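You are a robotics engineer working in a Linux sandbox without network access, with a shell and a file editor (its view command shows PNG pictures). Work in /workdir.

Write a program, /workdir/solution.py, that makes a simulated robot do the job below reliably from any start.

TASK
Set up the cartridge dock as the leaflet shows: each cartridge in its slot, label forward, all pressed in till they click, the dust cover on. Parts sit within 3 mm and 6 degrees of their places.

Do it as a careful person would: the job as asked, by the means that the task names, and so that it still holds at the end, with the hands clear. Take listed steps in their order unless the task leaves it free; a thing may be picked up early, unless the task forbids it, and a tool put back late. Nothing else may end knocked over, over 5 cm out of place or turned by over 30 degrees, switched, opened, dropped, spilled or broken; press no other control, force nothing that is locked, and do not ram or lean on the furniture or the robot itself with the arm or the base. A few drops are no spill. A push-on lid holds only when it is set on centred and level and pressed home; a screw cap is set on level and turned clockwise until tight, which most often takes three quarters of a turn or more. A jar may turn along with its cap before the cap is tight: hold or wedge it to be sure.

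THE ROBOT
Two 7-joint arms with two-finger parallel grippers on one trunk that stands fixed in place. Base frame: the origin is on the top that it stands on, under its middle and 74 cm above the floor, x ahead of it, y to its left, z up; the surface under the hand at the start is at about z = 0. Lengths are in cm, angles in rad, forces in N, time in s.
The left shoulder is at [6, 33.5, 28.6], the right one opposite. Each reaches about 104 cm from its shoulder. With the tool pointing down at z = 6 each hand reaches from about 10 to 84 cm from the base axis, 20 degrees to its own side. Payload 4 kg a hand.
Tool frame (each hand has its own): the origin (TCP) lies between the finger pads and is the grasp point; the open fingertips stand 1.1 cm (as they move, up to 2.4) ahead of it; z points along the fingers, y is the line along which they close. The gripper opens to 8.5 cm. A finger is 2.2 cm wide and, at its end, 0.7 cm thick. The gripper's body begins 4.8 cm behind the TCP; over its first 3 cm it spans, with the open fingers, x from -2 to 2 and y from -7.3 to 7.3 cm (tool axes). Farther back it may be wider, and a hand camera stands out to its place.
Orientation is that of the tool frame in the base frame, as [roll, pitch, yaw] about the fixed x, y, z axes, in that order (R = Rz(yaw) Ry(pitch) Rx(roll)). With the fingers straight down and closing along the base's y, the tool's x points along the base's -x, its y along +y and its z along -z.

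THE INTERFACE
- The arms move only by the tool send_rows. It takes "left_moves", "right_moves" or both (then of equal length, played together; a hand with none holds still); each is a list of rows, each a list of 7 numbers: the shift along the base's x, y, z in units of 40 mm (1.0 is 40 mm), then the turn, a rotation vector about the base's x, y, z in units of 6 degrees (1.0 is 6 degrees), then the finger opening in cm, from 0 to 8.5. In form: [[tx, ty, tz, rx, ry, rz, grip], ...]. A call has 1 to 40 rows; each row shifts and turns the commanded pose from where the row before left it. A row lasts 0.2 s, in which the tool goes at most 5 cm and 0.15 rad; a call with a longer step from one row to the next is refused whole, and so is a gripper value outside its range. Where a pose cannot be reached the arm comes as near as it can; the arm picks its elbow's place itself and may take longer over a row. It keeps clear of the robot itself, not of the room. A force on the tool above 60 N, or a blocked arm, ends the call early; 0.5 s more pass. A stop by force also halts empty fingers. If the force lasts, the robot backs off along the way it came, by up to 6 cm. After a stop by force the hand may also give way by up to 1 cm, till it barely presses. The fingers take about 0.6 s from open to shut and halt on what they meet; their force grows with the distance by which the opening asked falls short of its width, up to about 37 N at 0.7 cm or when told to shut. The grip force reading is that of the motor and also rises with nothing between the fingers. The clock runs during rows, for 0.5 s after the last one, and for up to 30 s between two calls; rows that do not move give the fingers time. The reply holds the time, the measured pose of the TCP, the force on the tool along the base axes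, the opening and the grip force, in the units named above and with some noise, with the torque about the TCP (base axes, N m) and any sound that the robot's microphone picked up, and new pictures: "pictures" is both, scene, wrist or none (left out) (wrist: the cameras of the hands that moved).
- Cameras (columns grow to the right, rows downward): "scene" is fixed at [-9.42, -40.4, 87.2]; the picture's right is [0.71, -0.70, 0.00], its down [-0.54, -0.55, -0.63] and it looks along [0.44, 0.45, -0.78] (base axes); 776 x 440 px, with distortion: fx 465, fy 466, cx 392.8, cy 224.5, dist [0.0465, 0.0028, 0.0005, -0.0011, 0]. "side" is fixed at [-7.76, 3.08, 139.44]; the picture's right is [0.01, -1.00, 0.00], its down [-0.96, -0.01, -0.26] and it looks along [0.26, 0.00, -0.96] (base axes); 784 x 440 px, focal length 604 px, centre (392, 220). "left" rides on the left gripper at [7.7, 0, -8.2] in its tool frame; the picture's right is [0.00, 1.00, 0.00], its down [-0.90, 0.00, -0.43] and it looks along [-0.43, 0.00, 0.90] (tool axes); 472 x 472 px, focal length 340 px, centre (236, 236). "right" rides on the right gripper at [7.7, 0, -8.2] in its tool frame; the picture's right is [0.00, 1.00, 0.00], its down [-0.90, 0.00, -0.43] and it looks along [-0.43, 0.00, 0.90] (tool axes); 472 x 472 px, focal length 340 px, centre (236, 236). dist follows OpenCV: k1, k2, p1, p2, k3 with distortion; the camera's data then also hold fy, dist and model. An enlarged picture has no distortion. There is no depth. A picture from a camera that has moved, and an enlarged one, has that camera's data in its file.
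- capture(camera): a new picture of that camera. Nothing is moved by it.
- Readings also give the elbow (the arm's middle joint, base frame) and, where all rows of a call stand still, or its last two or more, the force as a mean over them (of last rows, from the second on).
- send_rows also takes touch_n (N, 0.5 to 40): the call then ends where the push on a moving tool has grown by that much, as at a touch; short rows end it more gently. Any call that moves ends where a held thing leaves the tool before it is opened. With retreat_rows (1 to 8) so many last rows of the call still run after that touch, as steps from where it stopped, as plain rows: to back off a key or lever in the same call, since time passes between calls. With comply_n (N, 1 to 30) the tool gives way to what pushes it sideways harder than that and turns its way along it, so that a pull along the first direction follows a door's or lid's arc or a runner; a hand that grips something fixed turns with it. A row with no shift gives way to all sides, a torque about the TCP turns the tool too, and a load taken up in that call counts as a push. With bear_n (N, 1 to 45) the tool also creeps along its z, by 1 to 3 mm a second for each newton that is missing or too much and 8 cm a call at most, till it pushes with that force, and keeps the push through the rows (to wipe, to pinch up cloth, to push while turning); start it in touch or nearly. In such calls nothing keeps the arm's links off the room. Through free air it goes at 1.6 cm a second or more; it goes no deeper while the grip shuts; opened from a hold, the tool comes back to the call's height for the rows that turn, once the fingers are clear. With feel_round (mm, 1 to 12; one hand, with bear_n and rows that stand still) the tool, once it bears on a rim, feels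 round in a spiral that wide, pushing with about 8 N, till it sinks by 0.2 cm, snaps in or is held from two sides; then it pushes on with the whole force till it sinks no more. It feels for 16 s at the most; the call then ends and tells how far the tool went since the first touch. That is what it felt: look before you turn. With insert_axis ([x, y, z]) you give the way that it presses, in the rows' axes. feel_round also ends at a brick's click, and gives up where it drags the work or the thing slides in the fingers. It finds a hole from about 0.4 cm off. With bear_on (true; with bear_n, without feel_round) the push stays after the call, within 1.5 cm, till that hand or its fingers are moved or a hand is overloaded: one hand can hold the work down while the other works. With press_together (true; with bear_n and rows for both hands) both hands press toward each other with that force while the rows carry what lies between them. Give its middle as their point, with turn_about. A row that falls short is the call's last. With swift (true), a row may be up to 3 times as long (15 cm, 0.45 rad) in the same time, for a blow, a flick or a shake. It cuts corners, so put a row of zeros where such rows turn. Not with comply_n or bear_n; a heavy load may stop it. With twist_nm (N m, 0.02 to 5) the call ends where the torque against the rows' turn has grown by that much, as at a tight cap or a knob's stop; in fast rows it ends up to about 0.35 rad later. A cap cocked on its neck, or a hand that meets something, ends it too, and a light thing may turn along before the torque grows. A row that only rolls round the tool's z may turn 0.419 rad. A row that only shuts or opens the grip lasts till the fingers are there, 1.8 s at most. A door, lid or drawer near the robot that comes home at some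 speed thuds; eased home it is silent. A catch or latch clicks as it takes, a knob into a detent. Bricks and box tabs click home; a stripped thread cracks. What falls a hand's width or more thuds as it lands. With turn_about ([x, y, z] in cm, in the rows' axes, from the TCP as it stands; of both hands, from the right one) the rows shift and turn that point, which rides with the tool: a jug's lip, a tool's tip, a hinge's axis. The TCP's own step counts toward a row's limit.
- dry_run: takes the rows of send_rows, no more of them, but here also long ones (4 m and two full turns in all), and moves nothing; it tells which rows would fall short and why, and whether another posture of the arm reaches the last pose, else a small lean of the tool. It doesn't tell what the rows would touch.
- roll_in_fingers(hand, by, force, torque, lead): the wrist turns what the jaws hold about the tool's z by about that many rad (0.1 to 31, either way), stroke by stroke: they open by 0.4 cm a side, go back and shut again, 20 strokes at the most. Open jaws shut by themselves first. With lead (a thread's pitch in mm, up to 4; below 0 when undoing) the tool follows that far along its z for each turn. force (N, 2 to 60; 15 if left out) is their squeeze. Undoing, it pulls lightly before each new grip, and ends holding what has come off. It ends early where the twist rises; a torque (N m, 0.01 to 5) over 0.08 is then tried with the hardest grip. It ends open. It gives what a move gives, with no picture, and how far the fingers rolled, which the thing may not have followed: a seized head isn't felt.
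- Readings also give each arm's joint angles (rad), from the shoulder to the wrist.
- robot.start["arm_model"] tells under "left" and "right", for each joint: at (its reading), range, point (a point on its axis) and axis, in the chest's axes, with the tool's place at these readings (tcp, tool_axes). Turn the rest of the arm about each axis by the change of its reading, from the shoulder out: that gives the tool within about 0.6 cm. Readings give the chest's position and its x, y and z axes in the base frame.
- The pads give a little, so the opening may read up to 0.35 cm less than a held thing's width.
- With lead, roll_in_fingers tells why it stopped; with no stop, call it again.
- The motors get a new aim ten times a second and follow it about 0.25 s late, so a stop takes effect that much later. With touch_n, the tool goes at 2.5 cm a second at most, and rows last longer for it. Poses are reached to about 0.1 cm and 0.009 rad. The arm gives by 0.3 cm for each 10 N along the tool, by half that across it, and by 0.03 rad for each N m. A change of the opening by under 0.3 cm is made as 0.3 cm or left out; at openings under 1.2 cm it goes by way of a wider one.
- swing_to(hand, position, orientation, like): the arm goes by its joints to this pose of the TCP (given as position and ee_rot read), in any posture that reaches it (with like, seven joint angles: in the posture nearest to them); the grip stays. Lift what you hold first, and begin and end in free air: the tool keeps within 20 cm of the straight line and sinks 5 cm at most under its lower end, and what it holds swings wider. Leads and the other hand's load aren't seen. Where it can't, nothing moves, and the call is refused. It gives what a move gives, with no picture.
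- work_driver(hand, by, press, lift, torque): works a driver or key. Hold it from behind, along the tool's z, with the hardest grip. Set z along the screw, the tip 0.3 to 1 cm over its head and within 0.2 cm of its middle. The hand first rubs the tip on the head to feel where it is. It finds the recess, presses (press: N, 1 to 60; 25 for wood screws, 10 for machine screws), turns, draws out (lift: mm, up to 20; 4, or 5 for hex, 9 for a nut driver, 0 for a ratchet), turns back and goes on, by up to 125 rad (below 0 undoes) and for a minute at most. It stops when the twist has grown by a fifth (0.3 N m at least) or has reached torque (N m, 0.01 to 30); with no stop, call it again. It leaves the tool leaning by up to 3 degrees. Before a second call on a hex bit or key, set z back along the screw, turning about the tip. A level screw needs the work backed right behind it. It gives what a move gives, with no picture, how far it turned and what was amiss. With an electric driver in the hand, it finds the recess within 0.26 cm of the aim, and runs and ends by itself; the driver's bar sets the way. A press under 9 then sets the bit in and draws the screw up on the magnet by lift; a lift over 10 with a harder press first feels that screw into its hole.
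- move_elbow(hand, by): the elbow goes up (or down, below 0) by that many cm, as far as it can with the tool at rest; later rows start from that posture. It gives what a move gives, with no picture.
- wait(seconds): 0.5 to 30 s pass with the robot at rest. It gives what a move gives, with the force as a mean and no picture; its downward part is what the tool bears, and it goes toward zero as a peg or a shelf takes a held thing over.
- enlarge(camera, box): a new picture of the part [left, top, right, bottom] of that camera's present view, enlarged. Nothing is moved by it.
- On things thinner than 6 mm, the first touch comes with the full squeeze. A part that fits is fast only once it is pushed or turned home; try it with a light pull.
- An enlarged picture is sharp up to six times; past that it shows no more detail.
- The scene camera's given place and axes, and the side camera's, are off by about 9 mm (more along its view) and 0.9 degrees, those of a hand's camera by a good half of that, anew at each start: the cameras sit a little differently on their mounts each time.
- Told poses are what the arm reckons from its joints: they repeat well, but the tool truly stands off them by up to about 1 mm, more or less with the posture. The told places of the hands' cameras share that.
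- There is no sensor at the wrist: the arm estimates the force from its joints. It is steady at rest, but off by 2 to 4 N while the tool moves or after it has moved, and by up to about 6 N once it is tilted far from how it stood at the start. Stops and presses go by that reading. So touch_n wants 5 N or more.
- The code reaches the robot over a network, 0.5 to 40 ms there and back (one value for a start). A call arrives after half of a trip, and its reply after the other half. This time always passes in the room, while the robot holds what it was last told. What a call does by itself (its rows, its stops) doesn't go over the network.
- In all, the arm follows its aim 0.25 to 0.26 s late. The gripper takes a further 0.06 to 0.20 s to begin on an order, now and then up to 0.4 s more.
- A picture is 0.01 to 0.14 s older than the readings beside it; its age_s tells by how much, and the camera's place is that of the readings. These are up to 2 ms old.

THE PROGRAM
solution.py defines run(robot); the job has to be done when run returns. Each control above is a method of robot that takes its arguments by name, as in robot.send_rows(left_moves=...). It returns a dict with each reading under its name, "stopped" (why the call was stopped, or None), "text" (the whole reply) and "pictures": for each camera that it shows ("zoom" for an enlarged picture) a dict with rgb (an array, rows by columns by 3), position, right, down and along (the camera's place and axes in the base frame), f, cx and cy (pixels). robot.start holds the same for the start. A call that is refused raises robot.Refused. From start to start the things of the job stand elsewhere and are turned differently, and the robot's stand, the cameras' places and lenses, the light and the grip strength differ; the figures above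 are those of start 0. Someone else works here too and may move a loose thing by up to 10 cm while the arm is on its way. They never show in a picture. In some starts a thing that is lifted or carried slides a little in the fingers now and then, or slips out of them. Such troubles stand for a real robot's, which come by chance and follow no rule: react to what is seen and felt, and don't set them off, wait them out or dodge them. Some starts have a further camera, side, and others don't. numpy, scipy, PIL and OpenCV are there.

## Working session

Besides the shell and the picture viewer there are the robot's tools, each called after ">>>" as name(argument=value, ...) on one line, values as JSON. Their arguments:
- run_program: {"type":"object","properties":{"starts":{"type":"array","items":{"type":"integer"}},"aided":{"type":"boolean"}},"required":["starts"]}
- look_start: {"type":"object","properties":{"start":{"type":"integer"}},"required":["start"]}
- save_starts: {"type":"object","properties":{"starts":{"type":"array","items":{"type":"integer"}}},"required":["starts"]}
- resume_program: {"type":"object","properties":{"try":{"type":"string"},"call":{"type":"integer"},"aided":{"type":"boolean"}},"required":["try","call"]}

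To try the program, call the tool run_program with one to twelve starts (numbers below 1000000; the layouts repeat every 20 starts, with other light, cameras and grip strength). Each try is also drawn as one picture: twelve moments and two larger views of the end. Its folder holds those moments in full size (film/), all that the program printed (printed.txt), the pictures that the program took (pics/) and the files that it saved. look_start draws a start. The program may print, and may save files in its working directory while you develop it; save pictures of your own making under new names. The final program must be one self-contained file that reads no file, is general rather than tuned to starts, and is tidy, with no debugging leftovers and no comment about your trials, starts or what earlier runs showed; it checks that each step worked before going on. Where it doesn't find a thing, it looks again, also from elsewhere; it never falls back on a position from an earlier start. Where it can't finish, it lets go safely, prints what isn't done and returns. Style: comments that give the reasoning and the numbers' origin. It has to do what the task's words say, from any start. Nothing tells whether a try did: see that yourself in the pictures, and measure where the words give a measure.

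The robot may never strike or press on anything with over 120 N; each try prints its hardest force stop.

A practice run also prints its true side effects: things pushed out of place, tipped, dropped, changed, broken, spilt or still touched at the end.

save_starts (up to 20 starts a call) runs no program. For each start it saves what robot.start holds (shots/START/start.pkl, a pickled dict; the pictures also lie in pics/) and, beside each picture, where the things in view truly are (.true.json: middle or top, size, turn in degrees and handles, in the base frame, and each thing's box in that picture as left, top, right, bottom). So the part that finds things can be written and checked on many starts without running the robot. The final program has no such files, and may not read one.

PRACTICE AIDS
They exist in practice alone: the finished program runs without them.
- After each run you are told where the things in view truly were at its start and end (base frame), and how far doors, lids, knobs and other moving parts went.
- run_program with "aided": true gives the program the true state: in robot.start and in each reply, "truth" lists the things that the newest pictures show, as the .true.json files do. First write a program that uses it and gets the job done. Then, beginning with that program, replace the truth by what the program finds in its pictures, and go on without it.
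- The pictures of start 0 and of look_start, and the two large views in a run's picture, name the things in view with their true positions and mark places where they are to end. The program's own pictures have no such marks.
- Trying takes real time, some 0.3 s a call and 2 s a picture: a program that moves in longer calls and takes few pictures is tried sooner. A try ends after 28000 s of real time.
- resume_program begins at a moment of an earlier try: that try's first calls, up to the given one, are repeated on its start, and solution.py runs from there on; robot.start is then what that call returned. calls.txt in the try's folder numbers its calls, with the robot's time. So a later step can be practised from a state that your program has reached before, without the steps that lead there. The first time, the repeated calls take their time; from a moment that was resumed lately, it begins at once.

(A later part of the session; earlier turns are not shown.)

View /workdir/tmp/chk043.png

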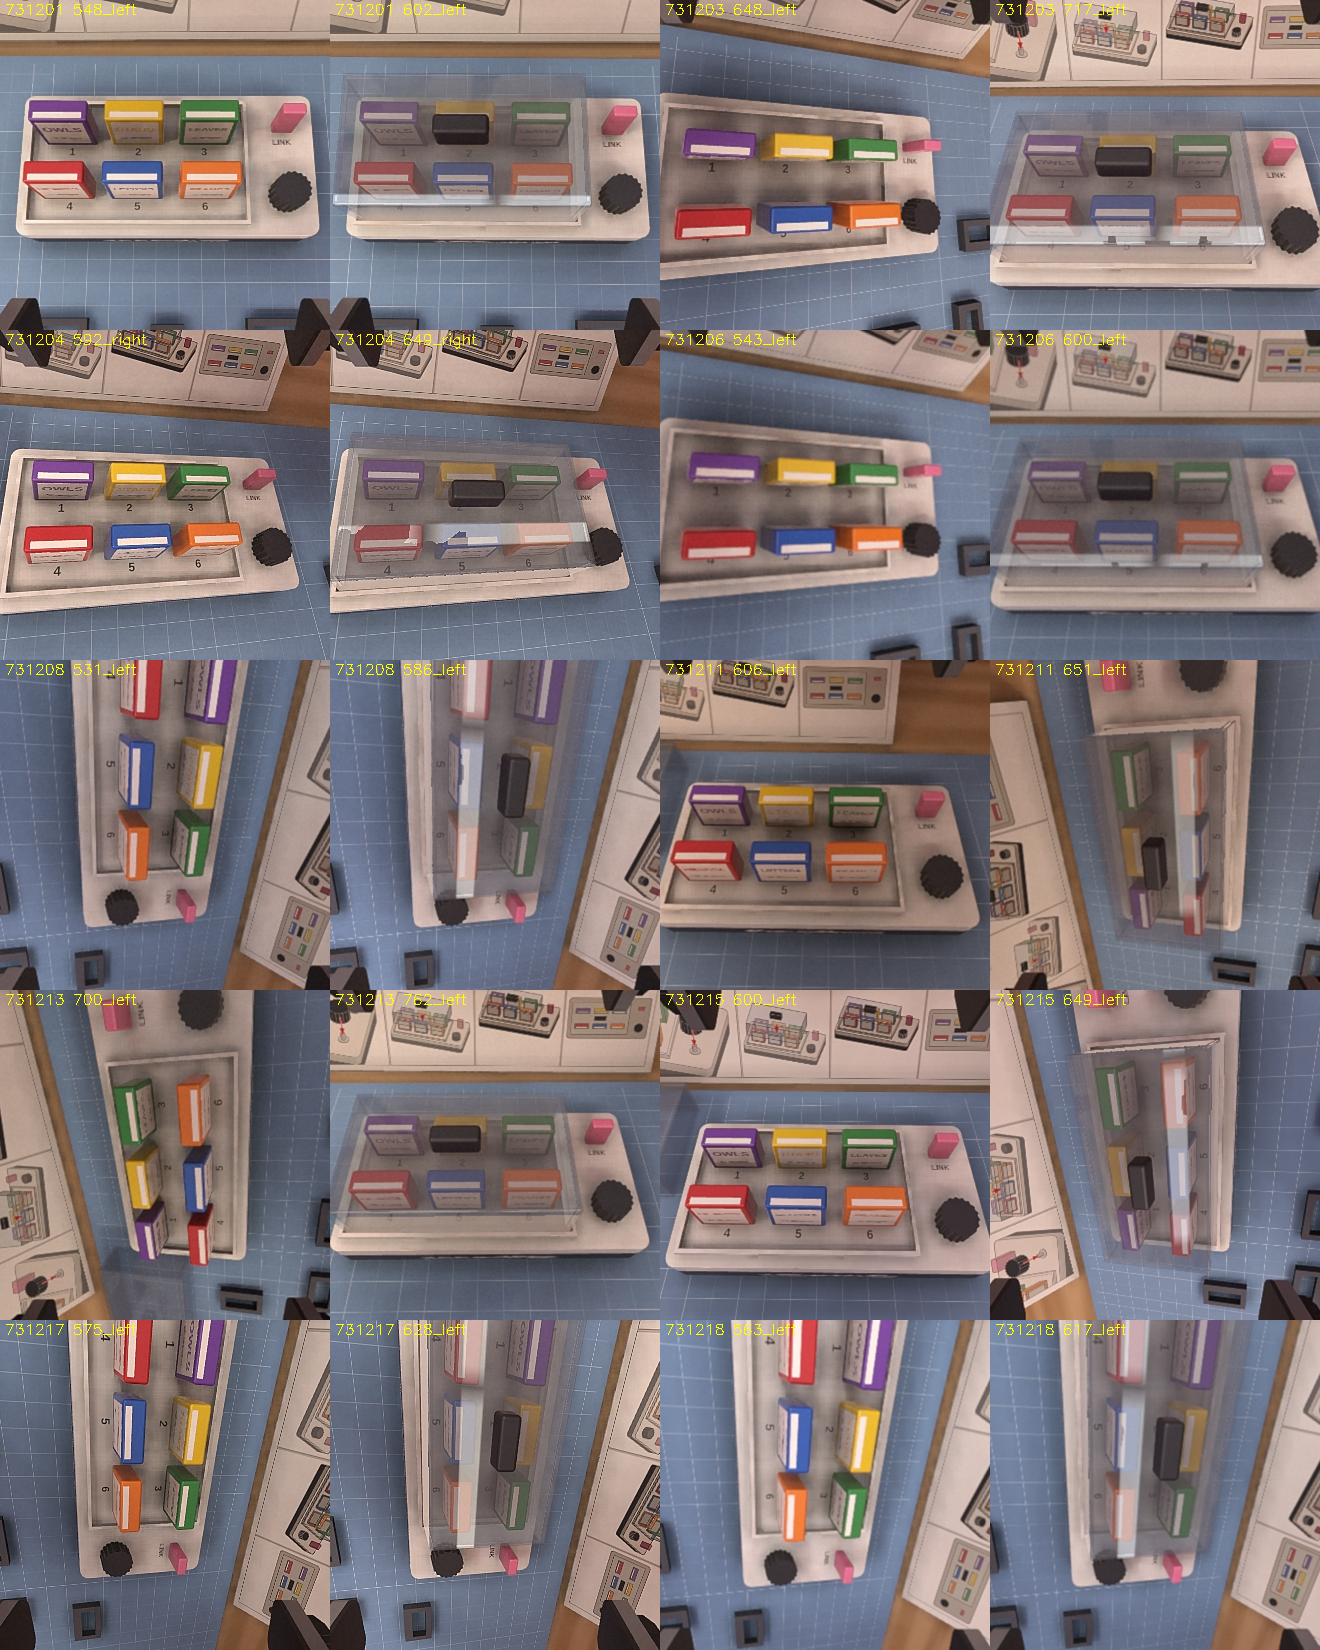

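View /workdir/tmp/end043.png

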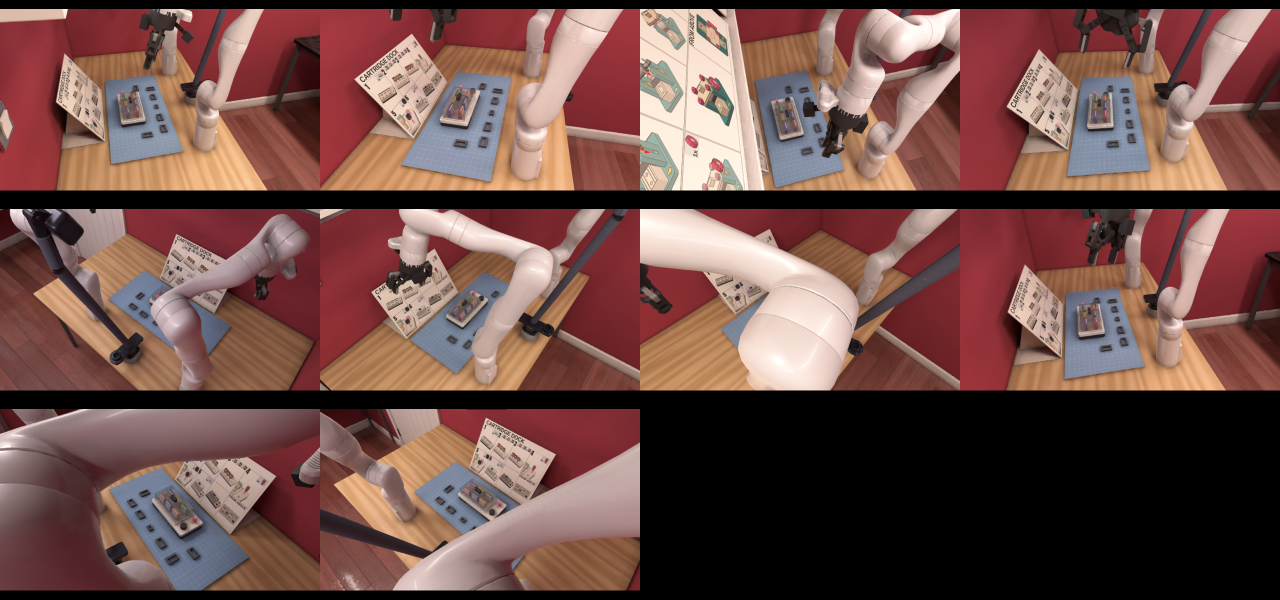

